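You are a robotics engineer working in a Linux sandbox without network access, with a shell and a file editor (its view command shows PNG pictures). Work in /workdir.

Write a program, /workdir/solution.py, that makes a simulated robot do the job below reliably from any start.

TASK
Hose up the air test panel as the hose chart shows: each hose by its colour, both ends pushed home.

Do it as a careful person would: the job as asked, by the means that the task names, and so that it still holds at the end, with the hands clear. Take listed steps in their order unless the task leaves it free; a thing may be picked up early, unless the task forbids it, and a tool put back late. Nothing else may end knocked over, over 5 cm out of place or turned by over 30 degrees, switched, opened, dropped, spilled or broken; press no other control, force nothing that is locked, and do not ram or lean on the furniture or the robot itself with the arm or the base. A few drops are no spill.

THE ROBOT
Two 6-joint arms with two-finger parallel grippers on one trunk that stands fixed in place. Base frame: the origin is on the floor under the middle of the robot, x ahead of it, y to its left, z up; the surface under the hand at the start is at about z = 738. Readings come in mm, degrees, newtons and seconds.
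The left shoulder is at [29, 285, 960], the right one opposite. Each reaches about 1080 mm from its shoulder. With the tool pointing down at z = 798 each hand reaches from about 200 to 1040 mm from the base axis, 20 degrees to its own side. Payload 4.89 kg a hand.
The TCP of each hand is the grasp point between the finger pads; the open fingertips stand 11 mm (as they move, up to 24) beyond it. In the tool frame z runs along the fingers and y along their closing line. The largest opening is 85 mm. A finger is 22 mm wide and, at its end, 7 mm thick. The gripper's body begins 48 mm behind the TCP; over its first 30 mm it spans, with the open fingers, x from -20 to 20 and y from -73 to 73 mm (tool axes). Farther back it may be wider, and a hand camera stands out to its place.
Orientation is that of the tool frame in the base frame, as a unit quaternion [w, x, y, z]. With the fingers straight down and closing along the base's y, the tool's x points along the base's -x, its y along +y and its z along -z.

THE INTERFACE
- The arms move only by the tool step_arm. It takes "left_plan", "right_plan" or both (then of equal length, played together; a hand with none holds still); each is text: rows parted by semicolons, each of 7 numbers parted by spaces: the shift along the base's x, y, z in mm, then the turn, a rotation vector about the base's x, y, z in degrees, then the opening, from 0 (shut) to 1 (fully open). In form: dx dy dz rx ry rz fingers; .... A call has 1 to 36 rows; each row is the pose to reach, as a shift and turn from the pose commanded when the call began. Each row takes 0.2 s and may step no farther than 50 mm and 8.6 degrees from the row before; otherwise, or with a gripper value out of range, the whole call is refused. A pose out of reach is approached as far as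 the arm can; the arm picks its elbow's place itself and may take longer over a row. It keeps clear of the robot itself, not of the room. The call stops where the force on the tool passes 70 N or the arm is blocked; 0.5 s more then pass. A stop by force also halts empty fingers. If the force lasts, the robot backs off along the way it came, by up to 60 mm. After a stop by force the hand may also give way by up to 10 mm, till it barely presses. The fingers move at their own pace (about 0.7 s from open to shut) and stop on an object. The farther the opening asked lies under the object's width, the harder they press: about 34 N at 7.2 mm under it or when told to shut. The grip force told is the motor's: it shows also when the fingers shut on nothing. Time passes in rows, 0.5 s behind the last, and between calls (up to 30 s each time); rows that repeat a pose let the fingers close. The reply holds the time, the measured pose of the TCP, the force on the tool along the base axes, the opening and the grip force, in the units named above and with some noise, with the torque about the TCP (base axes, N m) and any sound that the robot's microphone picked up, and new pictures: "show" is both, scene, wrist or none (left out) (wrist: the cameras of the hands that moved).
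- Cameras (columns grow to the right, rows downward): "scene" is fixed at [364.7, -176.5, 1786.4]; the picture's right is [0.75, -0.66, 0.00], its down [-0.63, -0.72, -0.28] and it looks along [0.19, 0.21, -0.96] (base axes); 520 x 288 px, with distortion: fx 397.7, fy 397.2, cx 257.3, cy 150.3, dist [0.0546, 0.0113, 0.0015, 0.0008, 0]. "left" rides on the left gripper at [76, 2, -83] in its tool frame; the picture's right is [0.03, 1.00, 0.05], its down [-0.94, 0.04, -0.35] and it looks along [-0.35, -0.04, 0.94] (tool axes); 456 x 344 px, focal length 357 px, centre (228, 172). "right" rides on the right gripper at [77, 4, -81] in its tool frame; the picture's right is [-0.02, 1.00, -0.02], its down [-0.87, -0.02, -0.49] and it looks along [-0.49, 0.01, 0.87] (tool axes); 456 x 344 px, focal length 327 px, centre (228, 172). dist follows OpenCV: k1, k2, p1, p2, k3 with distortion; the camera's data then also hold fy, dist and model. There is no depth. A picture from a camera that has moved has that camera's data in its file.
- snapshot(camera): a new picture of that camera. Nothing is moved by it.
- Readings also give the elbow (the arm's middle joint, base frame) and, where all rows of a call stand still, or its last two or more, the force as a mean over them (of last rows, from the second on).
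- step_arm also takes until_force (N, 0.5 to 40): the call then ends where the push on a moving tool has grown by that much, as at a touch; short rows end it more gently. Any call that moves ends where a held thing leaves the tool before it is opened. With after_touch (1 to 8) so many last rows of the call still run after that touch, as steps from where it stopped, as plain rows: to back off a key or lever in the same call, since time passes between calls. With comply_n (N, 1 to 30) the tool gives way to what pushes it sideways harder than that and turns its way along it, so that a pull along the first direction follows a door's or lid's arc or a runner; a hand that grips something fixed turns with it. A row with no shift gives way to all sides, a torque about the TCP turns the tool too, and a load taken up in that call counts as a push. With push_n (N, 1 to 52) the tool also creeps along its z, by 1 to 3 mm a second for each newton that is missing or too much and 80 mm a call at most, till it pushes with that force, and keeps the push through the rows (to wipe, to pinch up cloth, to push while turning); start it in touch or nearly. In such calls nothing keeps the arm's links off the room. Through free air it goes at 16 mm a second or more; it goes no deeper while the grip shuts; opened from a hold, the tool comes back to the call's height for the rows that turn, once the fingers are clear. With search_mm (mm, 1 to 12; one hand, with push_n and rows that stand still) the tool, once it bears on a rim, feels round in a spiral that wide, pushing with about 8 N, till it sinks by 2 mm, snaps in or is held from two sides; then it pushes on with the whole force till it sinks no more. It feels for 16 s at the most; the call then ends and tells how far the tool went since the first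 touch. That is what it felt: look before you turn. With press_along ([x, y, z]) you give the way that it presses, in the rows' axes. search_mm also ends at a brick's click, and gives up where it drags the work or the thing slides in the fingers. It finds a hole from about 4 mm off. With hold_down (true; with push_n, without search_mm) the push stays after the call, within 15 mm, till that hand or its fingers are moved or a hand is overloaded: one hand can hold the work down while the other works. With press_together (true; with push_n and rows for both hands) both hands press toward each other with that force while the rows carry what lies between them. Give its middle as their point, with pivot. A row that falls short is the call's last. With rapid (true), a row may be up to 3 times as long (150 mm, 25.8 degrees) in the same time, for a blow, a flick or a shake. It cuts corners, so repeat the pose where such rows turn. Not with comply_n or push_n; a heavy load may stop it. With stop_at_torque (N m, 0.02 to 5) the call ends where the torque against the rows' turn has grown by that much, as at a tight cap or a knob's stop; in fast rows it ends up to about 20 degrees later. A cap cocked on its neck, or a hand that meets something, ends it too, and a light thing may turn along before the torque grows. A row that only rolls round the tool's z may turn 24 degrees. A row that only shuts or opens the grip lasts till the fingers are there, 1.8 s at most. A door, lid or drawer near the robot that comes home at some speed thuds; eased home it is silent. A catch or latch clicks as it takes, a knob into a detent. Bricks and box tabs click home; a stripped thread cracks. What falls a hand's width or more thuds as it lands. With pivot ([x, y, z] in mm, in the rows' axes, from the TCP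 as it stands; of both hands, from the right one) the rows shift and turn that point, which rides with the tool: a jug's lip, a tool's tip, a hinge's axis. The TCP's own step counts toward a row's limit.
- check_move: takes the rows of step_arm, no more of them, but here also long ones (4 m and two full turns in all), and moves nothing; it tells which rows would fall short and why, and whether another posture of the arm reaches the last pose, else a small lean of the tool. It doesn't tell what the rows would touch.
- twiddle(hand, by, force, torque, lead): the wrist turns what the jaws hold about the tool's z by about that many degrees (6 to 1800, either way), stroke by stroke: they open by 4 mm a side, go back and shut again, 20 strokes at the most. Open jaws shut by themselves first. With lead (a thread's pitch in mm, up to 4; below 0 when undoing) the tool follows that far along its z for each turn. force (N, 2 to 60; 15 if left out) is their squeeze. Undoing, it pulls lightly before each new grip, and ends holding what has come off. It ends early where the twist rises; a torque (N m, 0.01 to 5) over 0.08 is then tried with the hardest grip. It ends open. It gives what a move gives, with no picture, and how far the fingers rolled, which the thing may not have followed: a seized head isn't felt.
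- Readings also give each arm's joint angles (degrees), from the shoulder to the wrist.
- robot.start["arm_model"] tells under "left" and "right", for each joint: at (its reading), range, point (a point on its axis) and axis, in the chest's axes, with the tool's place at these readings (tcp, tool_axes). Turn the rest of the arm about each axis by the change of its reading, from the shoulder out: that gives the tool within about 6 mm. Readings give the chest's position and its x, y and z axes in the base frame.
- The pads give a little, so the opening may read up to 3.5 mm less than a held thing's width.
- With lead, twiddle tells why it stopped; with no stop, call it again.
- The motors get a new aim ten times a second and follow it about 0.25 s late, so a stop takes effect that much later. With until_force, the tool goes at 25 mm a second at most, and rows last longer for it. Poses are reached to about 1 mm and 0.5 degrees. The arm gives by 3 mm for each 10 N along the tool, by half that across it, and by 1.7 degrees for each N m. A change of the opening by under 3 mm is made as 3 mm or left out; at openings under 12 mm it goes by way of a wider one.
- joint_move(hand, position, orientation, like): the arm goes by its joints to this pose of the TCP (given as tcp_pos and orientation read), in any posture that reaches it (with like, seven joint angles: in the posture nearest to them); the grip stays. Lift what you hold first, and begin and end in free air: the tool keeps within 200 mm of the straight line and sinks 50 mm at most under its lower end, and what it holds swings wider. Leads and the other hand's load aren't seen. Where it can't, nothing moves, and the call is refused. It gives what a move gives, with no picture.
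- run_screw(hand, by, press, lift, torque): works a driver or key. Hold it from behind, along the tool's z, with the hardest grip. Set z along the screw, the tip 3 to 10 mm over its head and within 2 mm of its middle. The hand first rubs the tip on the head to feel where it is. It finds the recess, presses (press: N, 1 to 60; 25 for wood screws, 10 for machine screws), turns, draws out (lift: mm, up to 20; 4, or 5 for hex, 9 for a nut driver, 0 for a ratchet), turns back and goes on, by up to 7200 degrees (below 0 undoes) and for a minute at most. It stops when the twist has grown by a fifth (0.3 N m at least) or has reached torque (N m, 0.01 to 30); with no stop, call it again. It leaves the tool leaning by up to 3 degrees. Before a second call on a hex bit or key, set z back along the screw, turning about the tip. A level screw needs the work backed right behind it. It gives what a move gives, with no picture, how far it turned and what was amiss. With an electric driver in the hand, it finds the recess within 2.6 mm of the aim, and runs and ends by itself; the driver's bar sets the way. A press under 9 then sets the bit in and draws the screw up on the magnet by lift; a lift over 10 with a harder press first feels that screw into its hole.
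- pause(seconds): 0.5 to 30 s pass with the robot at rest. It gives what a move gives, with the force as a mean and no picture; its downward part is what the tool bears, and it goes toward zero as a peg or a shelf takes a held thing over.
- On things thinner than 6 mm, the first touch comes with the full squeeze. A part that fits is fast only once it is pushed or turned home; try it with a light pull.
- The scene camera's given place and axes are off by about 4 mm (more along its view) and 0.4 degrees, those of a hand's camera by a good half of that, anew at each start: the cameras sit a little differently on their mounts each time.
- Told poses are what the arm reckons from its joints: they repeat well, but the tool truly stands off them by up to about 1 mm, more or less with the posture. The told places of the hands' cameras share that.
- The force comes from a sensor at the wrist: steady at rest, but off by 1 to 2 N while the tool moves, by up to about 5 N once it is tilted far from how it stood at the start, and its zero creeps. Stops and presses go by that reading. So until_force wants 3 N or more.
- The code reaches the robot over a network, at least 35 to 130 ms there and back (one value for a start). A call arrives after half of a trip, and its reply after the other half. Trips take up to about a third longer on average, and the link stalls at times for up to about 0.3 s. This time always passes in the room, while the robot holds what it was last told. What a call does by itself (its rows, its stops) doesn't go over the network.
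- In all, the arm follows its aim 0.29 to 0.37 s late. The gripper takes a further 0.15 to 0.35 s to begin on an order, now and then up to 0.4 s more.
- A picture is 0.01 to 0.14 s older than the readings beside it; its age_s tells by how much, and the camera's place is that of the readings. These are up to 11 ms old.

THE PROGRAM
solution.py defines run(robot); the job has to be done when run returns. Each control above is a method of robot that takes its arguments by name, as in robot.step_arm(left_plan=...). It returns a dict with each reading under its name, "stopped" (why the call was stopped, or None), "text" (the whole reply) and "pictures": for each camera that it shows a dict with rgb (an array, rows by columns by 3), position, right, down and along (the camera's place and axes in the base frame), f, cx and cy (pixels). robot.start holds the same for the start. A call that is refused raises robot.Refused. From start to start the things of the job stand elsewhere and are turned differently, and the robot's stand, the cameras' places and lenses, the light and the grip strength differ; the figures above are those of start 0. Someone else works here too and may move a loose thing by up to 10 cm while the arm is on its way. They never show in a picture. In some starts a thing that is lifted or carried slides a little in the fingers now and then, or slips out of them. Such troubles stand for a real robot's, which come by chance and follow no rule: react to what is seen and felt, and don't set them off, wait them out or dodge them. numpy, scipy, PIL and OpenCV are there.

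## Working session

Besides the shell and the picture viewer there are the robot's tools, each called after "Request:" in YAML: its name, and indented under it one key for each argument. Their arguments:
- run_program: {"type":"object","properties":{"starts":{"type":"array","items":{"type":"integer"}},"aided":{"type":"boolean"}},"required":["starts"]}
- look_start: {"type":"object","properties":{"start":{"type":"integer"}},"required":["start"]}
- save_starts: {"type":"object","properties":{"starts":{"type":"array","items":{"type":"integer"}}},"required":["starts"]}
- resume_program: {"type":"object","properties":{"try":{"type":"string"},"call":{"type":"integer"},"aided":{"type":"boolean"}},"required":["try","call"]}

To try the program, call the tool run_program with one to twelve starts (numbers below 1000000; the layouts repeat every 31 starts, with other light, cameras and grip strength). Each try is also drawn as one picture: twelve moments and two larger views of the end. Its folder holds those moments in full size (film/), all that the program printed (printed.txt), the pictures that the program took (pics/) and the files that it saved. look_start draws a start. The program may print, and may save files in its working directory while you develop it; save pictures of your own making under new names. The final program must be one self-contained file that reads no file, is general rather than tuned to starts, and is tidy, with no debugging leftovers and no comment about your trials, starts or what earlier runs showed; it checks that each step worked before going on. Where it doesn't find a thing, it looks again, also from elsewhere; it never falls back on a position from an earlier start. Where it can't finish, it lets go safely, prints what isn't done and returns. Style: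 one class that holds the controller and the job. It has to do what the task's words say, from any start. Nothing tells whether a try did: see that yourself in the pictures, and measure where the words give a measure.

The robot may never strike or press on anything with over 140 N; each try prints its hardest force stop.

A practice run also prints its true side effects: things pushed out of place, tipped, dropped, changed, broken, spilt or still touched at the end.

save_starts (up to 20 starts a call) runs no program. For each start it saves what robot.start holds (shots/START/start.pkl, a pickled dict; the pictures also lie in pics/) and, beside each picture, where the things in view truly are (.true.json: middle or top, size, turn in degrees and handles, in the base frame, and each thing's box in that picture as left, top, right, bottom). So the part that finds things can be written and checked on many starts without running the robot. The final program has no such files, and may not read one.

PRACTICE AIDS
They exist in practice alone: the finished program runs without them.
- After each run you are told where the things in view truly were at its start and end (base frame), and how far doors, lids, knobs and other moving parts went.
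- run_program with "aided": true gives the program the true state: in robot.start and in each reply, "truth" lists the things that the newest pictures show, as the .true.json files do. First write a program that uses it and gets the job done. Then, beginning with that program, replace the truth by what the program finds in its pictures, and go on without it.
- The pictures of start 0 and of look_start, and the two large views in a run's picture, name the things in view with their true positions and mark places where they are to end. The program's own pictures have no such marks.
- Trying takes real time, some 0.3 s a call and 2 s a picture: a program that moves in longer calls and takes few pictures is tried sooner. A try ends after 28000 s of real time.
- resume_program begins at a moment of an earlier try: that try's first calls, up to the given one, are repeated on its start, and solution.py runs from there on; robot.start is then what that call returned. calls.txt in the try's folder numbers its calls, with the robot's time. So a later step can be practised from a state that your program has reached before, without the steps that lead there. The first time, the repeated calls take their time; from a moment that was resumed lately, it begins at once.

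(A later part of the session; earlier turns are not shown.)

Request:
run_program:
  starts: [310,311,312,313,314,315,317,318,319,320,321,322]

```text
start 310: the program ran to its end; ended at 1008 s after 447 calls; force stops 0; side effects: none; picture: runs/043_start310/film.png
truly, at the start (base frame, mm): green air hose middle [572.0, 292.0, 743.0]; green hose plug middle [676.0, 315.0, 746.0], turned -111.0 degrees; green hose plug middle [647.0, 207.0, 746.0], turned -114.0 degrees; blue air hose middle [566.0, 141.0, 743.0]; blue hose plug middle [662.0, 174.0, 746.0], turned -88.0 degrees; blue hose plug middle [664.0, 114.0, 746.0], turned -88.0 degrees; black air hose middle [516.0, -67.0, 746.0]; black hose plug middle [590.0, 4.0, 746.0], turned -63.0 degrees; black hose plug middle [616.0, -54.0, 747.0], turned -64.0 degrees; yellow air hose middle [555.0, -81.0, 747.0]; yellow hose plug middle [624.0, -141.0, 747.0], turned -147.0 degrees; yellow hose plug middle [604.0, -170.0, 746.0], turned -145.0 degrees; red air hose middle [436.0, -177.0, 743.0]; red hose plug middle [534.0, -153.0, 746.0], turned -94.0 degrees; red hose plug middle [531.0, -213.0, 746.0], turned -93.0 degrees; brass spring seat middle [636.0, -465.0, 758.0], turned -97.0 degrees
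truly, at the end (base frame, mm): green air hose middle [618.0, -122.0, 777.0]; green hose plug middle [712.0, -41.0, 783.0], turned -93.0 degrees; green hose plug middle [700.0, -215.0, 783.0], turned -95.0 degrees; blue air hose middle [637.0, 219.0, 772.0]; blue hose plug middle [734.0, 273.0, 783.0], turned -93.0 degrees; blue hose plug middle [726.0, 153.0, 783.0], turned -94.0 degrees; black air hose middle [611.0, -225.0, 780.0]; black hose plug middle [705.0, -141.0, 783.0], turned -93.0 degrees; black hose plug middle [692.0, -320.0, 784.0], turned -95.0 degrees; yellow air hose middle [639.0, 136.0, 775.0]; yellow hose plug middle [731.0, 223.0, 783.0], turned -93.0 degrees; yellow hose plug middle [717.0, 34.0, 783.0], turned -95.0 degrees; red air hose middle [629.0, 10.0, 777.0]; red hose plug middle [722.0, 98.0, 784.0], turned -93.0 degrees; red hose plug middle [708.0, -91.0, 784.0], turned -96.0 degrees; brass spring seat middle [636.0, -465.0, 758.0], turned -97.0 degrees
All hoses are fitted as the chart shows.

start 311: the program ran to its end; ended at 975 s after 446 calls; force stops 0; side effects: none; picture: runs/043_start311/film.png
truly, at the start (base frame, mm): green air hose middle [662.0, 209.0, 740.0]; green hose plug middle [682.0, 309.0, 740.0], turned -29.0 degrees; green hose plug middle [729.0, 285.0, 740.0], turned -24.0 degrees; blue air hose middle [687.0, 147.0, 736.0]; blue hose plug middle [786.0, 125.0, 740.0], turned -121.0 degrees; blue hose plug middle [756.0, 70.0, 740.0], turned -121.0 degrees; black air hose middle [661.0, -11.0, 736.0]; black hose plug middle [757.0, 24.0, 740.0], turned -87.0 degrees; black hose plug middle [760.0, -36.0, 740.0], turned -87.0 degrees; yellow air hose middle [570.0, -40.0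, 739.0]; yellow hose plug middle [671.0, -20.0, 741.0], turned -95.0 degrees; yellow hose plug middle [663.0, -83.0, 740.0], turned -97.0 degrees; red air hose middle [639.0, -315.0, 736.0]; red hose plug middle [668.0, -221.0, 740.0], turned -33.0 degrees; red hose plug middle [698.0, -236.0, 740.0], turned -21.0 degrees; black regulator bonnet middle [661.0, -483.0, 769.0], turned -117.0 degrees
truly, at the end (base frame, mm): green air hose middle [732.0, -112.0, 769.0]; green hose plug middle [814.0, -18.0, 777.0], turned -83.0 degrees; green hose plug middle [830.0, -191.0, 777.0], turned -86.0 degrees; blue air hose middle [697.0, 228.0, 766.0]; blue hose plug middle [787.0, 296.0, 777.0], turned -84.0 degrees; blue hose plug middle [797.0, 177.0, 777.0], turned -85.0 degrees; black air hose middle [742.0, -215.0, 770.0]; black hose plug middle [823.0, -118.0, 777.0], turned -84.0 degrees; black hose plug middle [839.0, -296.0, 777.0], turned -85.0 degrees; yellow air hose middle [712.0, 144.0, 768.0]; yellow hose plug middle [791.0, 246.0, 777.0], turned -83.0 degrees; yellow hose plug middle [808.0, 57.0, 777.0], turned -85.0 degrees; red air hose middle [724.0, 20.0, 769.0]; red hose plug middle [802.0, 122.0, 777.0], turned -84.0 degrees; red hose plug middle [819.0, -67.0, 777.0], turned -86.0 degrees; black regulator bonnet middle [661.0, -483.0, 769.0], turned -117.0 degrees
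All hoses are fitted as the chart shows.

start 312: the program ran to its end; ended at 1130 s after 504 calls; force stops 0; side effects: none; picture: runs/043_start312/film.png
truly, at the start (base frame, mm): green air hose middle [664.0, 187.0, 749.0]; green hose plug middle [743.0, 249.0, 752.0], turned -69.0 degrees; green hose plug middle [764.0, 193.0, 752.0], turned -69.0 degrees; blue air hose middle [662.0, 164.0, 755.0]; blue hose plug middle [767.0, 143.0, 752.0], turned -97.0 degrees; blue hose plug middle [718.0, 93.0, 752.0], turned -127.0 degrees; black air hose middle [734.0, 10.0, 752.0]; black hose plug middle [834.0, 7.0, 753.0], turned -110.0 degrees; black hose plug middle [813.0, -50.0, 752.0], turned -109.0 degrees; yellow air hose middle [645.0, -45.0, 749.0]; yellow hose plug middle [741.0, -16.0, 752.0], turned -91.0 degrees; yellow hose plug middle [740.0, -76.0, 752.0], turned -91.0 degrees; red air hose middle [753.0, -186.0, 749.0]; red hose plug middle [851.0, -211.0, 752.0], turned -122.0 degrees; red hose plug middle [819.0, -262.0, 752.0], turned -122.0 degrees; black regulator bonnet middle [720.0, -453.0, 783.0], turned -44.0 degrees
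truly, at the end (base frame, mm): green air hose middle [803.0, -122.0, 784.0]; green hose plug middle [885.0, -28.0, 790.0], turned -84.0 degrees; green hose plug middle [898.0, -202.0, 789.0], turned -87.0 degrees; blue air hose middle [773.0, 219.0, 778.0]; blue hose plug middle [861.0, 286.0, 789.0], turned -84.0 degrees; blue hose plug middle [870.0, 167.0, 789.0], turned -86.0 degrees; black air hose middle [812.0, -223.0, 788.0]; black hose plug middle [893.0, -128.0, 790.0], turned -85.0 degrees; black hose plug middle [906.0, -307.0, 789.0], turned -88.0 degrees; yellow air hose middle [787.0, 135.0, 780.0]; yellow hose plug middle [865.0, 236.0, 790.0], turned -84.0 degrees; yellow hose plug middle [879.0, 47.0, 790.0], turned -86.0 degrees; red air hose middle [796.0, 12.0, 782.0]; red hose plug middle [875.0, 111.0, 790.0], turned -85.0 degrees; red hose plug middle [889.0, -77.0, 789.0], turned -87.0 degrees; black regulator bonnet middle [720.0, -453.0, 783.0], turned -44.0 degrees
The black hose's free end cannot be taken, so the hose is begun anew from that end.
All hoses are fitted as the chart shows.

start 313: the program ran to its end; ended at 929 s after 428 calls; force stops 0; side effects: none; picture: runs/043_start313/film.png
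truly, at the start (base frame, mm): green air hose middle [637.0, 275.0, 744.0]; green hose plug middle [735.0, 277.0, 747.0], turned -105.0 degrees; green hose plug middle [733.0, 250.0, 747.0], turned -90.0 degrees; blue air hose middle [625.0, 59.0, 744.0]; blue hose plug middle [674.0, 159.0, 747.0], turned -43.0 degrees; blue hose plug middle [734.0, 74.0, 747.0], turned -64.0 degrees; black air hose middle [686.0, -23.0, 744.0]; black hose plug middle [777.0, 25.0, 747.0], turned -79.0 degrees; black hose plug middle [789.0, -34.0, 747.0], turned -79.0 degrees; yellow air hose middle [685.0, -148.0, 746.0]; yellow hose plug middle [764.0, -83.0, 747.0], turned -67.0 degrees; yellow hose plug middle [787.0, -138.0, 747.0], turned -67.0 degrees; red air hose middle [684.0, -207.0, 746.0]; red hose plug middle [786.0, -199.0, 748.0], turned -99.0 degrees; red hose plug middle [772.0, -263.0, 747.0], turned -106.0 degrees; black regulator bonnet middle [785.0, -395.0, 777.0], turned -50.0 degrees
truly, at the end (base frame, mm): green air hose middle [773.0, -104.0, 776.0]; green hose plug middle [845.0, -1.0, 784.0], turned -78.0 degrees; green hose plug middle [879.0, -172.0, 784.0], turned -80.0 degrees; blue air hose middle [703.0, 232.0, 773.0]; blue hose plug middle [785.0, 308.0, 784.0], turned -78.0 degrees; blue hose plug middle [808.0, 191.0, 784.0], turned -79.0 degrees; black air hose middle [794.0, -204.0, 778.0]; black hose plug middle [864.0, -99.0, 784.0], turned -79.0 degrees; black hose plug middle [899.0, -276.0, 784.0], turned -79.0 degrees; yellow air hose middle [726.0, 149.0, 776.0]; yellow hose plug middle [795.0, 259.0, 784.0], turned -78.0 degrees; yellow hose plug middle [831.0, 73.0, 784.0], turned -80.0 degrees; red air hose middle [751.0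, 28.0, 774.0]; red hose plug middle [818.0, 136.0, 784.0], turned -78.0 degrees; red hose plug middle [855.0, -50.0, 784.0], turned -80.0 degrees; black regulator bonnet middle [785.0, -395.0, 777.0], turned -50.0 degrees
All hoses are fitted as the chart shows.

start 314: the program ran to its end; ended at 902 s after 417 calls; force stops 0; side effects: none; picture: runs/043_start314/film.png
truly, at the start (base frame, mm): green air hose middle [502.0, 249.0, 734.0]; green hose plug middle [589.0, 309.0, 737.0], turned -74.0 degrees; green hose plug middle [603.0, 231.0, 737.0], turned -78.0 degrees; blue air hose middle [599.0, 118.0, 734.0]; blue hose plug middle [627.0, 219.0, 737.0], turned -32.0 degrees; blue hose plug middle [689.0, 168.0, 737.0], turned -41.0 degrees; black air hose middle [581.0, -32.0, 734.0]; black hose plug middle [671.0, 13.0, 737.0], turned -81.0 degrees; black hose plug middle [680.0, -46.0, 737.0], turned -81.0 degrees; yellow air hose middle [593.0, -158.0, 738.0]; yellow hose plug middle [671.0, -95.0, 737.0], turned -80.0 degrees; yellow hose plug middle [699.0, -178.0, 737.0], turned -85.0 degrees; red air hose middle [579.0, -216.0, 737.0]; red hose plug middle [684.0, -206.0, 738.0], turned -103.0 degrees; red hose plug middle [656.0, -289.0, 737.0], turned -115.0 degrees; black regulator bonnet middle [628.0, -388.0, 769.0], turned -63.0 degrees
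truly, at the end (base frame, mm): green air hose middle [644.0, -95.0, 770.0]; green hose plug middle [725.0, -1.0, 775.0], turned -85.0 degrees; green hose plug middle [739.0, -175.0, 775.0], turned -86.0 degrees; blue air hose middle [611.0, 246.0, 767.0]; blue hose plug middle [700.0, 313.0, 775.0], turned -85.0 degrees; blue hose plug middle [709.0, 193.0, 775.0], turned -86.0 degrees; black air hose middle [653.0, -198.0, 772.0]; black hose plug middle [733.0, -101.0, 775.0], turned -84.0 degrees; black hose plug middle [747.0, -280.0, 776.0], turned -86.0 degrees; yellow air hose middle [626.0, 161.0, 768.0]; yellow hose plug middle [704.0, 263.0, 775.0], turned -84.0 degrees; yellow hose plug middle [719.0, 74.0, 775.0], turned -86.0 degrees; red air hose middle [636.0, 37.0, 769.0]; red hose plug middle [714.0, 138.0, 775.0], turned -84.0 degrees; red hose plug middle [729.0, -51.0, 775.0], turned -86.0 degrees; black regulator bonnet middle [628.0, -388.0, 769.0], turned -63.0 degrees
All hoses are fitted as the chart shows.

start 315: the program ran to its end; ended at 867 s after 416 calls; force stops 0; side effects: none; picture: runs/043_start315/film.png
truly, at the start (base frame, mm): green air hose middle [654.0, 195.0, 766.0]; green hose plug middle [664.0, 290.0, 754.0], turned -164.0 degrees; green hose plug middle [684.0, 281.0, 753.0], turned 148.0 degrees; blue air hose middle [599.0, 187.0, 751.0]; blue hose plug middle [700.0, 191.0, 752.0], turned -104.0 degrees; blue hose plug middle [687.0, 142.0, 752.0], turned -99.0 degrees; black air hose middle [625.0, 31.0, 748.0]; black hose plug middle [713.0, 82.0, 752.0], turned -77.0 degrees; black hose plug middle [726.0, 23.0, 752.0], turned -77.0 degrees; yellow air hose middle [559.0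, -12.0, 748.0]; yellow hose plug middle [592.0, 98.0, 752.0], turned -35.0 degrees; yellow hose plug middle [674.0, -4.0, 752.0], turned -69.0 degrees; red air hose middle [670.0, -282.0, 748.0]; red hose plug middle [700.0, -184.0, 752.0], turned -32.0 degrees; red hose plug middle [740.0, -212.0, 752.0], turned -27.0 degrees; black regulator bonnet middle [640.0, -397.0, 785.0], turned -49.0 degrees
truly, at the end (base frame, mm): green air hose middle [689.0, -38.0, 785.0]; green hose plug middle [786.0, -116.0, 789.0], turned 95.0 degrees; green hose plug middle [770.0, 58.0, 789.0], turned 96.0 degrees; blue air hose middle [652.0, 303.0, 779.0]; blue hose plug middle [740.0, 372.0, 789.0], turned -84.0 degrees; blue hose plug middle [751.0, 253.0, 789.0], turned -85.0 degrees; black air hose middle [699.0, -139.0, 787.0]; black hose plug middle [779.0, -41.0, 789.0], turned -84.0 degrees; black hose plug middle [796.0, -220.0, 790.0], turned -85.0 degrees; yellow air hose middle [667.0, 220.0, 781.0]; yellow hose plug middle [745.0, 322.0, 789.0], turned -84.0 degrees; yellow hose plug middle [762.0, 133.0, 789.0], turned -86.0 degrees; red air hose middle [679.0, 95.0, 783.0]; red hose plug middle [756.0, 197.0, 789.0], turned -84.0 degrees; red hose plug middle [774.0, 9.0, 789.0], turned -86.0 degrees; black regulator bonnet middle [640.0, -397.0, 785.0], turned -49.0 degrees
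All hoses are fitted as the chart shows.

start 317: the program ran to its end; ended at 1136 s after 520 calls; force stops 0; side effects: none; picture: runs/043_start317/film.png
truly, at the start (base frame, mm): green air hose middle [561.0, 216.0, 749.0]; green hose plug middle [612.0, 304.0, 752.0], turned -52.0 degrees; green hose plug middle [654.0, 252.0, 752.0], turned -44.0 degrees; blue air hose middle [496.0, 94.0, 749.0]; blue hose plug middle [591.0, 125.0, 752.0], turned -89.0 degrees; blue hose plug middle [591.0, 65.0, 752.0], turned -89.0 degrees; black air hose middle [613.0, -10.0, 749.0]; black hose plug middle [693.0, 50.0, 752.0], turned -71.0 degrees; black hose plug middle [713.0, -7.0, 752.0], turned -71.0 degrees; yellow air hose middle [611.0, -191.0, 749.0]; yellow hose plug middle [631.0, -90.0, 752.0], turned -28.0 degrees; yellow hose plug middle [695.0, -133.0, 752.0], turned -38.0 degrees; red air hose middle [585.0, -249.0, 752.0]; red hose plug middle [685.0, -197.0, 753.0], turned -82.0 degrees; red hose plug middle [668.0, -326.0, 752.0], turned -114.0 degrees
truly, at the end (base frame, mm): green air hose middle [668.0, -89.0, 784.0]; green hose plug middle [744.0, 6.0, 790.0], turned -83.0 degrees; green hose plug middle [765.0, -167.0, 790.0], turned -84.0 degrees; blue air hose middle [622.0, 249.0, 780.0]; blue hose plug middle [707.0, 319.0, 790.0], turned -83.0 degrees; blue hose plug middle [721.0, 200.0, 790.0], turned -84.0 degrees; black air hose middle [681.0, -193.0, 786.0]; black hose plug middle [756.0, -93.0, 790.0], turned -83.0 degrees; black hose plug middle [778.0, -271.0, 790.0], turned -84.0 degrees; yellow air hose middle [640.0, 166.0, 781.0]; yellow hose plug middle [713.0, 269.0, 790.0], turned -82.0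 degrees; yellow hose plug middle [735.0, 81.0, 790.0], turned -84.0 degrees; red air hose middle [655.0, 41.0, 783.0]; red hose plug middle [728.0, 145.0, 790.0], turned -82.0 degrees; red hose plug middle [750.0, -43.0, 790.0], turned -84.0 degrees
The black hose's free end cannot be taken, so the hose is begun anew from that end.
All hoses are fitted as the chart shows.

start 318: the program ran to its end; ended at 934 s after 445 calls; force stops 0; side effects: none; picture: runs/043_start318/film.png
truly, at the start (base frame, mm): green air hose middle [578.0, 380.0, 752.0]; green hose plug middle [662.0, 316.0, 755.0], turned -153.0 degrees; green hose plug middle [595.0, 281.0, 755.0], turned -138.0 degrees; blue air hose middle [569.0, 127.0, 752.0]; blue hose plug middle [650.0, 189.0, 755.0], turned -71.0 degrees; blue hose plug middle [670.0, 128.0, 755.0], turned -71.0 degrees; black air hose middle [535.0, -17.0, 752.0]; black hose plug middle [599.0, 48.0, 755.0], turned -50.0 degrees; black hose plug middle [639.0, 4.0, 755.0], turned -50.0 degrees; yellow air hose middle [546.0, -69.0, 756.0]; yellow hose plug middle [657.0, -82.0, 756.0], turned -101.0 degrees; yellow hose plug middle [589.0, -164.0, 755.0], turned -137.0 degrees; red air hose middle [586.0, -280.0, 752.0]; red hose plug middle [646.0, -198.0, 755.0], turned -56.0 degrees; red hose plug middle [684.0, -252.0, 755.0], turned -54.0 degrees; black regulator bonnet middle [605.0, -403.0, 785.0], turned -56.0 degrees
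truly, at the end (base frame, mm): green air hose middle [623.0, -97.0, 787.0]; green hose plug middle [710.0, -9.0, 793.0], turned -88.0 degrees; green hose plug middle [712.0, -184.0, 793.0], turned -90.0 degrees; blue air hose middle [612.0, 245.0, 783.0]; blue hose plug middle [705.0, 306.0, 793.0], turned -88.0 degrees; blue hose plug middle [707.0, 186.0, 793.0], turned -90.0 degrees; black air hose middle [626.0, -192.0, 789.0]; black hose plug middle [711.0, -109.0, 793.0], turned -88.0 degrees; black hose plug middle [714.0, -289.0, 793.0], turned -90.0 degrees; yellow air hose middle [621.0, 160.0, 784.0]; yellow hose plug middle [706.0, 255.0, 793.0], turned -87.0 degrees; yellow hose plug middle [709.0, 67.0, 793.0], turned -91.0 degrees; red air hose middle [623.0, 35.0, 786.0]; red hose plug middle [708.0, 131.0, 793.0], turned -87.0 degrees; red hose plug middle [711.0, -59.0, 793.0], turned -90.0 degrees; black regulator bonnet middle [605.0, -403.0, 785.0], turned -56.0 degrees
All hoses are fitted as the chart shows.

start 319: the program ran to its end; ended at 972 s after 430 calls; force stops 0; side effects: none; picture: runs/043_start319/film.png
truly, at the start (base frame, mm): green air hose middle [627.0, 265.0, 738.0]; green hose plug middle [735.0, 243.0, 741.0], turned -91.0 degrees; green hose plug middle [651.0, 167.0, 741.0], turned -146.0 degrees; blue air hose middle [691.0, 50.0, 738.0]; blue hose plug middle [718.0, 144.0, 741.0], turned -33.0 degrees; blue hose plug middle [750.0, 127.0, 741.0], turned -14.0 degrees; black air hose middle [728.0, 34.0, 747.0]; black hose plug middle [808.0, 109.0, 742.0], turned -59.0 degrees; black hose plug middle [828.0, -5.0, 742.0], turned -94.0 degrees; yellow air hose middle [693.0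, -216.0, 741.0]; yellow hose plug middle [716.0, -119.0, 741.0], turned -32.0 degrees; yellow hose plug middle [769.0, -147.0, 741.0], turned -31.0 degrees; red air hose middle [716.0, -190.0, 744.0]; red hose plug middle [796.0, -217.0, 742.0], turned -130.0 degrees; red hose plug middle [805.0, -239.0, 741.0], turned -105.0 degrees
truly, at the end (base frame, mm): green air hose middle [757.0, -112.0, 773.0]; green hose plug middle [839.0, -20.0, 779.0], turned -86.0 degrees; green hose plug middle [850.0, -195.0, 779.0], turned -86.0 degrees; blue air hose middle [729.0, 231.0, 768.0]; blue hose plug middle [819.0, 294.0, 778.0], turned -86.0 degrees; blue hose plug middle [826.0, 175.0, 778.0], turned -86.0 degrees; black air hose middle [766.0, -215.0, 789.0]; black hose plug middle [846.0, -120.0, 779.0], turned -86.0 degrees; black hose plug middle [857.0, -299.0, 778.0], turned -86.0 degrees; yellow air hose middle [743.0, 145.0, 770.0]; yellow hose plug middle [822.0, 244.0, 779.0], turned -85.0 degrees; yellow hose plug middle [834.0, 55.0, 778.0], turned -87.0 degrees; red air hose middle [752.0, 22.0, 769.0]; red hose plug middle [830.0, 119.0, 779.0], turned -85.0 degrees; red hose plug middle [842.0, -70.0, 779.0], turned -87.0 degrees
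All hoses are fitted as the chart shows.

start 320: the program ran to its end; ended at 1014 s after 468 calls; force stops 0; side effects: none; picture: runs/043_start320/film.png
truly, at the start (base frame, mm): green air hose middle [566.0, 182.0, 737.0]; green hose plug middle [624.0, 268.0, 740.0], turned -52.0 degrees; green hose plug middle [663.0, 218.0, 740.0], turned -52.0 degrees; blue air hose middle [523.0, 147.0, 739.0]; blue hose plug middle [625.0, 139.0, 741.0], turned -111.0 degrees; blue hose plug middle [603.0, 82.0, 740.0], turned -112.0 degrees; black air hose middle [566.0, 46.0, 737.0]; black hose plug middle [668.0, 30.0, 740.0], turned -116.0 degrees; black hose plug middle [642.0, -24.0, 740.0], turned -116.0 degrees; yellow air hose middle [557.0, -74.0, 737.0]; yellow hose plug middle [656.0, -62.0, 740.0], turned -101.0 degrees; yellow hose plug middle [652.0, -101.0, 740.0], turned -89.0 degrees; red air hose middle [481.0, -244.0, 737.0]; red hose plug middle [579.0, -245.0, 740.0], turned -106.0 degrees; red hose plug middle [577.0, -268.0, 740.0], turned -90.0 degrees; black regulator bonnet middle [608.0, -458.0, 773.0], turned -145.0 degrees
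truly, at the end (base frame, mm): green air hose middle [619.0, -120.0, 770.0]; green hose plug middle [710.0, -35.0, 778.0], turned -90.0 degrees; green hose plug middle [707.0, -209.0, 777.0], turned -92.0 degrees; blue air hose middle [620.0, 223.0, 767.0]; blue hose plug middle [717.0, 280.0, 777.0], turned -90.0 degrees; blue hose plug middle [714.0, 161.0, 777.0], turned -92.0 degrees; black air hose middle [617.0, -223.0, 772.0]; black hose plug middle [708.0, -134.0, 778.0], turned -91.0 degrees; black hose plug middle [705.0, -314.0, 778.0], turned -91.0 degrees; yellow air hose middle [626.0, 138.0, 769.0]; yellow hose plug middle [716.0, 230.0, 778.0], turned -90.0 degrees; yellow hose plug middle [712.0, 41.0, 777.0], turned -93.0 degrees; red air hose middle [624.0, 13.0, 769.0]; red hose plug middle [713.0, 105.0, 778.0], turned -90.0 degrees; red hose plug middle [709.0, -84.0, 777.0], turned -92.0 degrees; black regulator bonnet middle [608.0, -458.0, 773.0], turned -145.0 degrees
All hoses are fitted as the chart shows.

start 321: the program ran to its end; ended at 963 s after 444 calls; force stops 0; side effects: none; picture: runs/043_start321/film.png
truly, at the start (base frame, mm): green air hose middle [882.0, 314.0, 739.0]; green hose plug middle [878.0, 214.0, 741.0], turned 162.0 degrees; green hose plug middle [844.0, 228.0, 741.0], turned 174.0 degrees; blue air hose middle [762.0, 159.0, 739.0]; blue hose plug middle [859.0, 135.0, 741.0], turned -122.0 degrees; blue hose plug middle [828.0, 84.0, 741.0], turned -121.0 degrees; black air hose middle [666.0, 12.0, 739.0]; black hose plug middle [759.0, 53.0, 741.0], turned -84.0 degrees; black hose plug middle [763.0, -20.0, 741.0], turned -92.0 degrees; yellow air hose middle [690.0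, -40.0, 741.0]; yellow hose plug middle [797.0, -14.0, 741.0], turned -109.0 degrees; yellow hose plug middle [759.0, -129.0, 741.0], turned -114.0 degrees; red air hose middle [657.0, -238.0, 739.0]; red hose plug middle [739.0, -288.0, 741.0], turned -141.0 degrees; red hose plug middle [702.0, -328.0, 741.0], turned -137.0 degrees; black regulator bonnet middle [613.0, -379.0, 773.0], turned -108.0 degrees
truly, at the end (base frame, mm): green air hose middle [757.0, -107.0, 774.0]; green hose plug middle [861.0, -41.0, 780.0], turned -102.0 degrees; green hose plug middle [824.0, -212.0, 780.0], turned -103.0 degrees; blue air hose middle [825.0, 228.0, 770.0]; blue hose plug middle [928.0, 267.0, 779.0], turned -101.0 degrees; blue hose plug middle [903.0, 150.0, 780.0], turned -103.0 degrees; black air hose middle [736.0, -208.0, 776.0]; black hose plug middle [840.0, -138.0, 780.0], turned -102.0 degrees; black hose plug middle [801.0, -314.0, 780.0], turned -102.0 degrees; yellow air hose middle [815.0, 143.0, 772.0]; yellow hose plug middle [917.0, 218.0, 780.0], turned -102.0 degrees; yellow hose plug middle [877.0, 33.0, 780.0], turned -103.0 degrees; red air hose middle [788.0, 21.0, 773.0]; red hose plug middle [891.0, 96.0, 780.0], turned -101.0 degrees; red hose plug middle [850.0, -89.0, 780.0], turned -103.0 degrees; black regulator bonnet middle [613.0, -379.0, 773.0], turned -108.0 degrees
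The blue hose slipped out of the left hand and will be taken anew.
The blue hose slipped out of the left hand and will be taken anew.
All hoses are fitted as the chart shows.

start 322: the program ran to its end; ended at 1023 s after 466 calls; force stops 0; side effects: none; picture: runs/043_start322/film.png
truly, at the start (base frame, mm): green air hose middle [536.0, 270.0, 748.0]; green hose plug middle [627.0, 209.0, 750.0], turned -142.0 degrees; green hose plug middle [543.0, 164.0, 750.0], turned -154.0 degrees; blue air hose middle [575.0, 170.0, 750.0]; blue hose plug middle [673.0, 158.0, 750.0], turned -112.0 degrees; blue hose plug middle [650.0, 102.0, 750.0], turned -112.0 degrees; black air hose middle [602.0, 65.0, 747.0]; black hose plug middle [703.0, 51.0, 750.0], turned -115.0 degrees; black hose plug middle [677.0, -3.0, 750.0], turned -115.0 degrees; yellow air hose middle [622.0, -140.0, 747.0]; yellow hose plug middle [720.0, -112.0, 750.0], turned -91.0 degrees; yellow hose plug middle [719.0, -172.0, 750.0], turned -91.0 degrees; red air hose middle [522.0, -334.0, 747.0]; red hose plug middle [601.0, -264.0, 750.0], turned -67.0 degrees; red hose plug middle [625.0, -334.0, 750.0], turned -68.0 degrees; black regulator bonnet middle [524.0, -437.0, 780.0], turned -69.0 degrees
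truly, at the end (base frame, mm): green air hose middle [663.0, -112.0, 780.0]; green hose plug middle [758.0, -33.0, 787.0], turned -94.0 degrees; green hose plug middle [745.0, -207.0, 787.0], turned -95.0 degrees; blue air hose middle [684.0, 232.0, 780.0]; blue hose plug middle [781.0, 281.0, 787.0], turned -93.0 degrees; blue hose plug middle [773.0, 162.0, 787.0], turned -94.0 degrees; black air hose middle [656.0, -216.0, 783.0]; black hose plug middle [751.0, -133.0, 787.0], turned -94.0 degrees; black hose plug middle [738.0, -312.0, 787.0], turned -94.0 degrees; yellow air hose middle [685.0, 143.0, 780.0]; yellow hose plug middle [778.0, 231.0, 787.0], turned -94.0 degrees; yellow hose plug middle [764.0, 42.0, 787.0], turned -95.0 degrees; red air hose middle [676.0, 19.0, 780.0]; red hose plug middle [769.0, 107.0, 787.0], turned -94.0 degrees; red hose plug middle [755.0, -83.0, 787.0], turned -95.0 degrees; black regulator bonnet middle [524.0, -437.0, 780.0], turned -69.0 degrees
All hoses are fitted as the chart shows.
```

Request:
run_program:
  starts: [323,324,325,327,329,330,332,334,336,337]

```text
start 323: the program ran to its end; ended at 944 s after 429 calls; force stops 0; side effects: none; picture: runs/044_start323/film.png
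truly, at the start (base frame, mm): green air hose middle [713.0, 275.0, 734.0]; green hose plug middle [810.0, 325.0, 738.0], turned -82.0 degrees; green hose plug middle [808.0, 215.0, 738.0], turned -110.0 degrees; blue air hose middle [722.0, 149.0, 736.0]; blue hose plug middle [822.0, 165.0, 738.0], turned -97.0 degrees; blue hose plug middle [816.0, 117.0, 738.0], turned -92.0 degrees; black air hose middle [730.0, 93.0, 737.0]; black hose plug middle [814.0, 43.0, 738.0], turned -136.0 degrees; black hose plug middle [796.0, 22.0, 738.0], turned -121.0 degrees; yellow air hose middle [709.0, -122.0, 734.0]; yellow hose plug middle [809.0, -126.0, 738.0], turned -106.0 degrees; yellow hose plug middle [792.0, -184.0, 738.0], turned -106.0 degrees; red air hose middle [605.0, -238.0, 734.0]; red hose plug middle [692.0, -181.0, 738.0], turned -75.0 degrees; red hose plug middle [709.0, -253.0, 738.0], turned -81.0 degrees; black regulator bonnet middle [598.0, -385.0, 769.0], turned -136.0 degrees
truly, at the end (base frame, mm): green air hose middle [752.0, -93.0, 769.0]; green hose plug middle [858.0, -29.0, 775.0], turned -102.0 degrees; green hose plug middle [819.0, -199.0, 775.0], turned -104.0 degrees; blue air hose middle [825.0, 242.0, 765.0]; blue hose plug middle [930.0, 278.0, 775.0], turned -103.0 degrees; blue hose plug middle [903.0, 161.0, 775.0], turned -104.0 degrees; black air hose middle [729.0, -194.0, 769.0]; black hose plug middle [836.0, -126.0, 775.0], turned -103.0 degrees; black hose plug middle [795.0, -301.0, 775.0], turned -103.0 degrees; yellow air hose middle [813.0, 159.0, 767.0]; yellow hose plug middle [919.0, 229.0, 775.0], turned -102.0 degrees; yellow hose plug middle [876.0, 45.0, 775.0], turned -104.0 degrees; red air hose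 middle [784.0, 35.0, 769.0]; red hose plug middle [890.0, 107.0, 775.0], turned -102.0 degrees; red hose plug middle [847.0, -77.0, 775.0], turned -104.0 degrees; black regulator bonnet middle [598.0, -385.0, 769.0], turned -136.0 degrees
All hoses are fitted as the chart shows.

start 324: the program ran to its end; ended at 912 s after 409 calls; force stops 0; side effects: none; picture: runs/044_start324/film.png
truly, at the start (base frame, mm): green air hose middle [690.0, 176.0, 746.0]; green hose plug middle [751.0, 256.0, 746.0], turned -58.0 degrees; green hose plug middle [784.0, 209.0, 746.0], turned -50.0 degrees; blue air hose middle [642.0, 73.0, 745.0]; blue hose plug middle [702.0, 155.0, 746.0], turned -49.0 degrees; blue hose plug middle [740.0, 99.0, 746.0], turned -69.0 degrees; black air hose middle [684.0, 30.0, 746.0]; black hose plug middle [779.0, 29.0, 746.0], turned -107.0 degrees; black hose plug middle [777.0, 5.0, 746.0], turned -90.0 degrees; yellow air hose middle [677.0, -103.0, 743.0]; yellow hose plug middle [773.0, -73.0, 746.0], turned -90.0 degrees; yellow hose plug middle [773.0, -133.0, 746.0], turned -90.0 degrees; red air hose middle [643.0, -264.0, 743.0]; red hose plug middle [689.0, -176.0, 746.0], turned -44.0 degrees; red hose plug middle [726.0, -208.0, 746.0], turned -41.0 degrees; black regulator bonnet middle [654.0, -458.0, 776.0], turned -57.0 degrees
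truly, at the end (base frame, mm): green air hose middle [753.0, -102.0, 778.0]; green hose plug middle [847.0, -22.0, 784.0], turned -94.0 degrees; green hose plug middle [833.0, -196.0, 784.0], turned -95.0 degrees; blue air hose middle [774.0, 238.0, 774.0]; blue hose plug middle [871.0, 292.0, 784.0], turned -94.0 degrees; blue hose plug middle [862.0, 173.0, 784.0], turned -95.0 degrees; black air hose middle [745.0, -204.0, 779.0]; black hose plug middle [839.0, -122.0, 784.0], turned -94.0 degrees; black hose plug middle [825.0, -301.0, 784.0], turned -95.0 degrees; yellow air hose middle [775.0, 154.0, 776.0]; yellow hose plug middle [867.0, 242.0, 784.0], turned -93.0 degrees; yellow hose plug middle [853.0, 53.0, 784.0], turned -95.0 degrees; red air hose middle [765.0, 30.0, 777.0]; red hose plug middle [858.0, 117.0, 784.0], turned -94.0 degrees; red hose plug middle [843.0, -72.0, 784.0], turned -95.0 degrees; black regulator bonnet middle [654.0, -458.0, 776.0], turned -57.0 degrees
All hoses are fitted as the chart shows.

start 325: the program ran to its end; ended at 908 s after 416 calls; force stops 0; side effects: none; picture: runs/044_start325/film.png
truly, at the start (base frame, mm): green air hose middle [566.0, 244.0, 740.0]; green hose plug middle [670.0, 255.0, 741.0], turned -100.0 degrees; green hose plug middle [647.0, 181.0, 742.0], turned -110.0 degrees; blue air hose middle [653.0, 176.0, 738.0]; blue hose plug middle [754.0, 170.0, 741.0], turned -111.0 degrees; blue hose plug middle [732.0, 114.0, 741.0], turned -111.0 degrees; black air hose middle [695.0, 25.0, 738.0]; black hose plug middle [788.0, 86.0, 741.0], turned -77.0 degrees; black hose plug middle [790.0, -39.0, 741.0], turned -106.0 degrees; yellow air hose middle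 [669.0, -97.0, 738.0]; yellow hose plug middle [769.0, -66.0, 741.0], turned -92.0 degrees; yellow hose plug middle [761.0, -147.0, 741.0], turned -99.0 degrees; red air hose middle [647.0, -251.0, 738.0]; red hose plug middle [719.0, -184.0, 741.0], turned -72.0 degrees; red hose plug middle [750.0, -238.0, 741.0], turned -63.0 degrees; black regulator bonnet middle [701.0, -416.0, 774.0], turned -73.0 degrees
truly, at the end (base frame, mm): green air hose middle [731.0, -100.0, 773.0]; green hose plug middle [811.0, -5.0, 779.0], turned -84.0 degrees; green hose plug middle [828.0, -179.0, 779.0], turned -85.0 degrees; blue air hose middle [692.0, 240.0, 769.0]; blue hose plug middle [779.0, 308.0, 779.0], turned -84.0 degrees; blue hose plug middle [791.0, 189.0, 779.0], turned -85.0 degrees; black air hose middle [742.0, -203.0, 775.0]; black hose plug middle [820.0, -105.0, 779.0], turned -83.0 degrees; black hose plug middle [838.0, -283.0, 779.0], turned -85.0 degrees; yellow air hose middle [708.0, 155.0, 771.0]; yellow hose plug middle [784.0, 258.0, 779.0], turned -83.0 degrees; yellow hose plug middle [803.0, 70.0, 779.0], turned -85.0 degrees; red air hose middle [720.0, 32.0, 772.0]; red hose plug middle [797.0, 134.0, 779.0], turned -83.0 degrees; red hose plug middle [815.0, -54.0, 779.0], turned -85.0 degrees; black regulator bonnet middle [701.0, -416.0, 774.0], turned -73.0 degrees
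All hoses are fitted as the chart shows.

start 327: the program ran to its end; ended at 1126 s after 545 calls; force stops 0; side effects: none; picture: runs/044_start327/film.png
truly, at the start (base frame, mm): green air hose middle [605.0, 343.0, 743.0]; green hose plug middle [698.0, 280.0, 747.0], turned -143.0 degrees; green hose plug middle [590.0, 232.0, 747.0], turned -169.0 degrees; blue air hose middle [524.0, 140.0, 743.0]; blue hose plug middle [615.0, 187.0, 747.0], turned -80.0 degrees; blue hose plug middle [625.0, 127.0, 747.0], turned -77.0 degrees; black air hose middle [546.0, -46.0, 745.0]; black hose plug middle [632.0, 5.0, 747.0], turned -75.0 degrees; black hose plug middle [645.0, -40.0, 747.0], turned -69.0 degrees; yellow air hose middle [557.0, -99.0, 746.0]; yellow hose plug middle [658.0, -108.0, 747.0], turned -113.0 degrees; yellow hose plug middle [635.0, -162.0, 747.0], turned -111.0 degrees; red air hose middle [553.0, -305.0, 743.0]; red hose plug middle [657.0, -257.0, 747.0], turned -74.0 degrees; red hose plug middle [634.0, -378.0, 747.0], turned -113.0 degrees; black regulator bonnet middle [566.0, -430.0, 778.0], turned -108.0 degrees
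truly, at the end (base frame, mm): green air hose middle [618.0, -118.0, 778.0]; green hose plug middle [712.0, -37.0, 784.0], turned -91.0 degrees; green hose plug middle [702.0, -211.0, 784.0], turned -93.0 degrees; blue air hose middle [631.0, 224.0, 772.0]; blue hose plug middle [728.0, 278.0, 784.0], turned -92.0 degrees; blue hose plug middle [722.0, 159.0, 784.0], turned -93.0 degrees; black air hose middle [614.0, -222.0, 782.0]; black hose plug middle [697.0, -316.0, 784.0], turned 87.0 degrees; black hose plug middle [706.0, -136.0, 784.0], turned 88.0 degrees; yellow air hose middle [634.0, 137.0, 775.0]; yellow hose plug middle [725.0, 228.0, 784.0], turned -91.0 degrees; yellow hose plug middle [716.0, 39.0, 784.0], turned -93.0 degrees; red air hose middle [628.0, 13.0, 777.0]; red hose plug middle [719.0, 103.0, 784.0], turned -92.0 degrees; red hose plug middle [709.0, -86.0, 784.0], turned -94.0 degrees; black regulator bonnet middle [566.0, -430.0, 778.0], turned -108.0 degrees
A yellow plug did not go home and will be taken anew.
All hoses are fitted as the chart shows.

start 329: the program ran to its end; ended at 883 s after 413 calls; force stops 0; side effects: none; picture: runs/044_start329/film.png
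truly, at the start (base frame, mm): green air hose middle [588.0, 282.0, 742.0]; green hose plug middle [689.0, 290.0, 745.0], turned -102.0 degrees; green hose plug middle [676.0, 232.0, 745.0], turned -102.0 degrees; blue air hose middle [623.0, 131.0, 742.0]; blue hose plug middle [718.0, 177.0, 745.0], turned -82.0 degrees; blue hose plug middle [720.0, 83.0, 745.0], turned -99.0 degrees; black air hose middle [605.0, -31.0, 742.0]; black hose plug middle [697.0, 11.0, 745.0], turned -83.0 degrees; black hose plug middle [705.0, -49.0, 745.0], turned -82.0 degrees; yellow air hose middle [528.0, -9.0, 744.0]; yellow hose plug middle [632.0, -35.0, 746.0], turned -120.0 degrees; yellow hose plug middle [573.0, -103.0, 745.0], turned -135.0 degrees; red air hose middle [597.0, -269.0, 742.0]; red hose plug middle [667.0, -196.0, 745.0], turned -62.0 degrees; red hose plug middle [694.0, -246.0, 745.0], turned -55.0 degrees; black regulator bonnet middle [630.0, -476.0, 778.0], turned -43.0 degrees
truly, at the end (base frame, mm): green air hose middle [661.0, -98.0, 777.0]; green hose plug middle [747.0, -8.0, 783.0], turned -87.0 degrees; green hose plug middle [752.0, -183.0, 783.0], turned -89.0 degrees; blue air hose middle [645.0, 244.0, 773.0]; blue hose plug middle [737.0, 307.0, 783.0], turned -87.0 degrees; blue hose plug middle [741.0, 187.0, 783.0], turned -89.0 degrees; black air hose middle [665.0, -200.0, 779.0]; black hose plug middle [750.0, -108.0, 783.0], turned -88.0 degrees; black hose plug middle [755.0, -288.0, 783.0], turned -89.0 degrees; yellow air hose middle [655.0, 160.0, 775.0]; yellow hose plug middle [739.0, 256.0, 783.0], turned -87.0 degrees; yellow hose plug middle [744.0, 67.0, 783.0], turned -90.0 degrees; red air hose middle [659.0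, 35.0, 776.0]; red hose plug middle [742.0, 132.0, 783.0], turned -87.0 degrees; red hose plug middle [748.0, -58.0, 783.0], turned -89.0 degrees; black regulator bonnet middle [630.0, -476.0, 778.0], turned -43.0 degrees
All hoses are fitted as the chart shows.

start 330: the program ran to its end; ended at 890 s after 414 calls; force stops 0; side effects: none; picture: runs/044_start330/film.png
truly, at the start (base frame, mm): green air hose middle [690.0, 330.0, 738.0]; green hose plug middle [792.0, 302.0, 741.0], turned -122.0 degrees; green hose plug middle [732.0, 234.0, 741.0], turned -138.0 degrees; blue air hose middle [672.0, 100.0, 738.0]; blue hose plug middle [756.0, 155.0, 741.0], turned -75.0 degrees; blue hose plug middle [772.0, 97.0, 741.0], turned -75.0 degrees; black air hose middle [716.0, 60.0, 744.0]; black hose plug middle [808.0, 21.0, 742.0], turned -129.0 degrees; black hose plug middle [775.0, -18.0, 741.0], turned -125.0 degrees; yellow air hose middle [665.0, -189.0, 738.0]; yellow hose plug middle [742.0, -114.0, 741.0], turned -57.0 degrees; yellow hose plug middle [767.0, -197.0, 741.0], turned -75.0 degrees; red air hose middle [687.0, -291.0, 738.0]; red hose plug middle [769.0, -222.0, 741.0], turned -70.0 degrees; red hose plug middle [791.0, -324.0, 741.0], turned -89.0 degrees; black regulator bonnet middle [627.0, -457.0, 773.0], turned -152.0 degrees
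truly, at the end (base frame, mm): green air hose middle [770.0, -80.0, 773.0]; green hose plug middle [870.0, -8.0, 779.0], turned -97.0 degrees; green hose plug middle [844.0, -180.0, 779.0], turned -100.0 degrees; blue air hose middle [816.0, 259.0, 769.0]; blue hose plug middle [917.0, 304.0, 779.0], turned -97.0 degrees; blue hose plug middle [899.0, 186.0, 779.0], turned -99.0 degrees; black air hose middle [755.0, -182.0, 774.0]; black hose plug middle [855.0, -107.0, 779.0], turned -97.0 degrees; black hose plug middle [828.0, -284.0, 779.0], turned -99.0 degrees; yellow air hose middle [811.0, 174.0, 771.0]; yellow hose plug middle [910.0, 254.0, 779.0], turned -98.0 degrees; yellow hose plug middle [881.0, 67.0, 779.0], turned -100.0 degrees; red air hose middle [792.0, 51.0, 773.0]; red hose plug middle [891.0, 131.0, 779.0], turned -98.0 degrees; red hose plug middle [862.0, -56.0, 779.0], turned -100.0 degrees; black regulator bonnet middle [627.0, -457.0, 773.0], turned -152.0 degrees
All hoses are fitted as the chart shows.

start 332: the program ran to its end; ended at 902 s after 422 calls; force stops 0; side effects: none; picture: runs/044_start332/film.png
truly, at the start (base frame, mm): green air hose middle [525.0, 338.0, 753.0]; green hose plug middle [630.0, 300.0, 756.0], turned -130.0 degrees; green hose plug middle [540.0, 224.0, 756.0], turned -156.0 degrees; blue air hose middle [520.0, 113.0, 753.0]; blue hose plug middle [618.0, 143.0, 756.0], turned -90.0 degrees; blue hose plug middle [618.0, 83.0, 756.0], turned -90.0 degrees; black air hose middle [515.0, -43.0, 753.0]; black hose plug middle [594.0, 22.0, 756.0], turned -68.0 degrees; black hose plug middle [617.0, -33.0, 756.0], turned -68.0 degrees; yellow air hose middle [560.0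, -134.0, 753.0]; yellow hose plug middle [659.0, -150.0, 756.0], turned -116.0 degrees; yellow hose plug middle [641.0, -192.0, 756.0], turned -109.0 degrees; red air hose middle [544.0, -290.0, 753.0]; red hose plug middle [643.0, -263.0, 756.0], turned -93.0 degrees; red hose plug middle [640.0, -326.0, 756.0], turned -93.0 degrees; black regulator bonnet middle [595.0, -441.0, 790.0], turned -43.0 degrees
truly, at the end (base frame, mm): green air hose middle [617.0, -124.0, 787.0]; green hose plug middle [707.0, -38.0, 794.0], turned -90.0 degrees; green hose plug middle [705.0, -213.0, 794.0], turned -91.0 degrees; blue air hose middle [616.0, 218.0, 783.0]; blue hose plug middle [712.0, 277.0, 794.0], turned -90.0 degrees; blue hose plug middle [710.0, 157.0, 794.0], turned -91.0 degrees; black air hose middle [616.0, -226.0, 789.0]; black hose plug middle [706.0, -138.0, 794.0], turned -90.0 degrees; black hose plug middle [704.0, -318.0, 794.0], turned -91.0 degrees; yellow air hose middle [623.0, 133.0, 785.0]; yellow hose plug middle [711.0, 227.0, 794.0], turned -90.0 degrees; yellow hose plug middle [709.0, 37.0, 794.0], turned -91.0 degrees; red air hose middle [621.0, 9.0, 786.0]; red hose plug middle [709.0, 102.0, 794.0], turned -90.0 degrees; red hose plug middle [707.0, -88.0, 794.0], turned -91.0 degrees; black regulator bonnet middle [595.0, -441.0, 790.0], turned -43.0 degrees
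All hoses are fitted as the chart shows.

start 334: the program ran to its end; ended at 926 s after 421 calls; force stops 0; side effects: none; picture: runs/044_start334/film.png
truly, at the start (base frame, mm): green air hose middle [678.0, 209.0, 737.0]; green hose plug middle [754.0, 289.0, 740.0], turned -62.0 degrees; green hose plug middle [784.0, 184.0, 740.0], turned -85.0 degrees; blue air hose middle [755.0, 79.0, 737.0]; blue hose plug middle [831.0, 146.0, 740.0], turned -66.0 degrees; blue hose plug middle [855.0, 91.0, 740.0], turned -66.0 degrees; black air hose middle [741.0, 46.0, 741.0]; black hose plug middle [844.0, 7.0, 741.0], turned -128.0 degrees; black hose plug middle [756.0, -64.0, 740.0], turned -155.0 degrees; yellow air hose middle [694.0, -114.0, 737.0]; yellow hose plug middle [793.0, -91.0, 740.0], turned -93.0 degrees; yellow hose plug middle [789.0, -141.0, 740.0], turned -89.0 degrees; red air hose middle [674.0, -248.0, 737.0]; red hose plug middle [776.0, -218.0, 740.0], turned -93.0 degrees; red hose plug middle [763.0, -300.0, 740.0], turned -94.0 degrees; black regulator bonnet middle [644.0, -414.0, 770.0], turned -84.0 degrees
truly, at the end (base frame, mm): green air hose middle [789.0, -107.0, 771.0]; green hose plug middle [887.0, -32.0, 778.0], turned -96.0 degrees; green hose plug middle [866.0, -205.0, 777.0], turned -98.0 degrees; blue air hose middle [826.0, 233.0, 767.0]; blue hose plug middle [926.0, 280.0, 778.0], turned -97.0 degrees; blue hose plug middle [912.0, 162.0, 778.0], turned -97.0 degrees; black air hose middle [777.0, -209.0, 772.0]; black hose plug middle [875.0, -131.0, 778.0], turned -97.0 degrees; black hose plug middle [852.0, -310.0, 777.0], turned -97.0 degrees; yellow air hose middle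 [823.0, 148.0, 769.0]; yellow hose plug middle [920.0, 231.0, 778.0], turned -96.0 degrees; yellow hose plug middle [897.0, 43.0, 777.0], turned -98.0 degrees; red air hose middle [808.0, 24.0, 770.0]; red hose plug middle [905.0, 107.0, 778.0], turned -96.0 degrees; red hose plug middle [881.0, -81.0, 778.0], turned -98.0 degrees; black regulator bonnet middle [644.0, -414.0, 770.0], turned -84.0 degrees
All hoses are fitted as the chart shows.

start 336: the program ran to its end; ended at 888 s after 423 calls; force stops 0; side effects: none; picture: runs/044_start336/film.png
truly, at the start (base frame, mm): green air hose middle [742.0, 327.0, 740.0]; green hose plug middle [842.0, 300.0, 743.0], turned -123.0 degrees; green hose plug middle [807.0, 249.0, 743.0], turned -121.0 degrees; blue air hose middle [702.0, 169.0, 740.0]; blue hose plug middle [806.0, 155.0, 743.0], turned -117.0 degrees; blue hose plug middle [762.0, 79.0, 743.0], turned -128.0 degrees; black air hose middle [614.0, -38.0, 742.0]; black hose plug middle [688.0, 41.0, 743.0], turned -62.0 degrees; black hose plug middle [721.0, -44.0, 744.0], turned -74.0 degrees; yellow air hose middle [618.0, -117.0, 740.0]; yellow hose plug middle [720.0, -106.0, 743.0], turned -101.0 degrees; yellow hose plug middle [708.0, -165.0, 743.0], turned -101.0 degrees; red air hose middle [607.0, -242.0, 740.0]; red hose plug middle [712.0, -219.0, 743.0], turned -95.0 degrees; red hose plug middle [692.0, -309.0, 743.0], turned -112.0 degrees; black regulator bonnet middle [575.0, -414.0, 773.0], turned -85.0 degrees
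truly, at the end (base frame, mm): green air hose middle [726.0, -109.0, 774.0]; green hose plug middle [833.0, -43.0, 781.0], turned -101.0 degrees; green hose plug middle [796.0, -213.0, 781.0], turned -103.0 degrees; blue air hose middle [794.0, 227.0, 770.0]; blue hose plug middle [900.0, 265.0, 781.0], turned -101.0 degrees; blue hose plug middle [874.0, 148.0, 781.0], turned -103.0 degrees; black air hose middle [705.0, -209.0, 776.0]; black hose plug middle [812.0, -141.0, 781.0], turned -101.0 degrees; black hose plug middle [774.0, -316.0, 781.0], turned -103.0 degrees; yellow air hose middle [783.0, 142.0, 772.0]; yellow hose plug middle [889.0, 216.0, 781.0], turned -101.0 degrees; yellow hose plug middle [849.0, 31.0, 781.0], turned -104.0 degrees; red air hose middle [757.0, 20.0, 773.0]; red hose plug middle [862.0, 94.0, 781.0], turned -101.0 degrees; red hose plug middle [822.0, -91.0, 781.0], turned -103.0 degrees; black regulator bonnet middle [575.0, -414.0, 773.0], turned -85.0 degrees
All hoses are fitted as the chart shows.

start 337: the program ran to its end; ended at 1157 s after 535 calls; force stops 0; side effects: none; picture: runs/044_start337/film.png
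truly, at the start (base frame, mm): green air hose middle [681.0, 338.0, 753.0]; green hose plug middle [772.0, 293.0, 756.0], turned -147.0 degrees; green hose plug middle [733.0, 253.0, 756.0], turned -116.0 degrees; blue air hose middle [551.0, 130.0, 753.0]; blue hose plug middle [649.0, 142.0, 756.0], turned -100.0 degrees; blue hose plug middle [648.0, 92.0, 756.0], turned -104.0 degrees; black air hose middle [685.0, 20.0, 753.0]; black hose plug middle [789.0, 25.0, 756.0], turned -108.0 degrees; black hose plug middle [771.0, -32.0, 756.0], turned -107.0 degrees; yellow air hose middle [609.0, -186.0, 755.0]; yellow hose plug middle [693.0, -128.0, 756.0], turned -71.0 degrees; yellow hose plug middle [705.0, -165.0, 757.0], turned -61.0 degrees; red air hose middle [623.0, -251.0, 756.0]; red hose plug middle [722.0, -233.0, 757.0], turned -98.0 degrees; red hose plug middle [719.0, -292.0, 756.0], turned -97.0 degrees; black regulator bonnet middle [602.0, -464.0, 790.0], turned -82.0 degrees
truly, at the end (base frame, mm): green air hose middle [718.0, -121.0, 786.0]; green hose plug middle [816.0, -43.0, 793.0], turned -95.0 degrees; green hose plug middle [799.0, -217.0, 793.0], turned -96.0 degrees; blue air hose middle [747.0, 219.0, 782.0]; blue hose plug middle [848.0, 270.0, 793.0], turned -95.0 degrees; blue hose plug middle [836.0, 151.0, 793.0], turned -96.0 degrees; black air hose middle [708.0, -225.0, 790.0]; black hose plug middle [807.0, -142.0, 793.0], turned -95.0 degrees; black hose plug middle [789.0, -321.0, 794.0], turned -96.0 degrees; yellow air hose middle [746.0, 135.0, 783.0]; yellow hose plug middle [842.0, 221.0, 793.0], turned -95.0 degrees; yellow hose plug middle [824.0, 32.0, 793.0], turned -96.0 degrees; red air hose middle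 [734.0, 12.0, 784.0]; red hose plug middle [830.0, 96.0, 793.0], turned -95.0 degrees; red hose plug middle [811.0, -92.0, 793.0], turned -97.0 degrees; black regulator bonnet middle [602.0, -464.0, 790.0], turned -82.0 degrees
The green hose's free end cannot be taken, so the hose is begun anew from that end.
All hoses are fitted as the chart shows.
```

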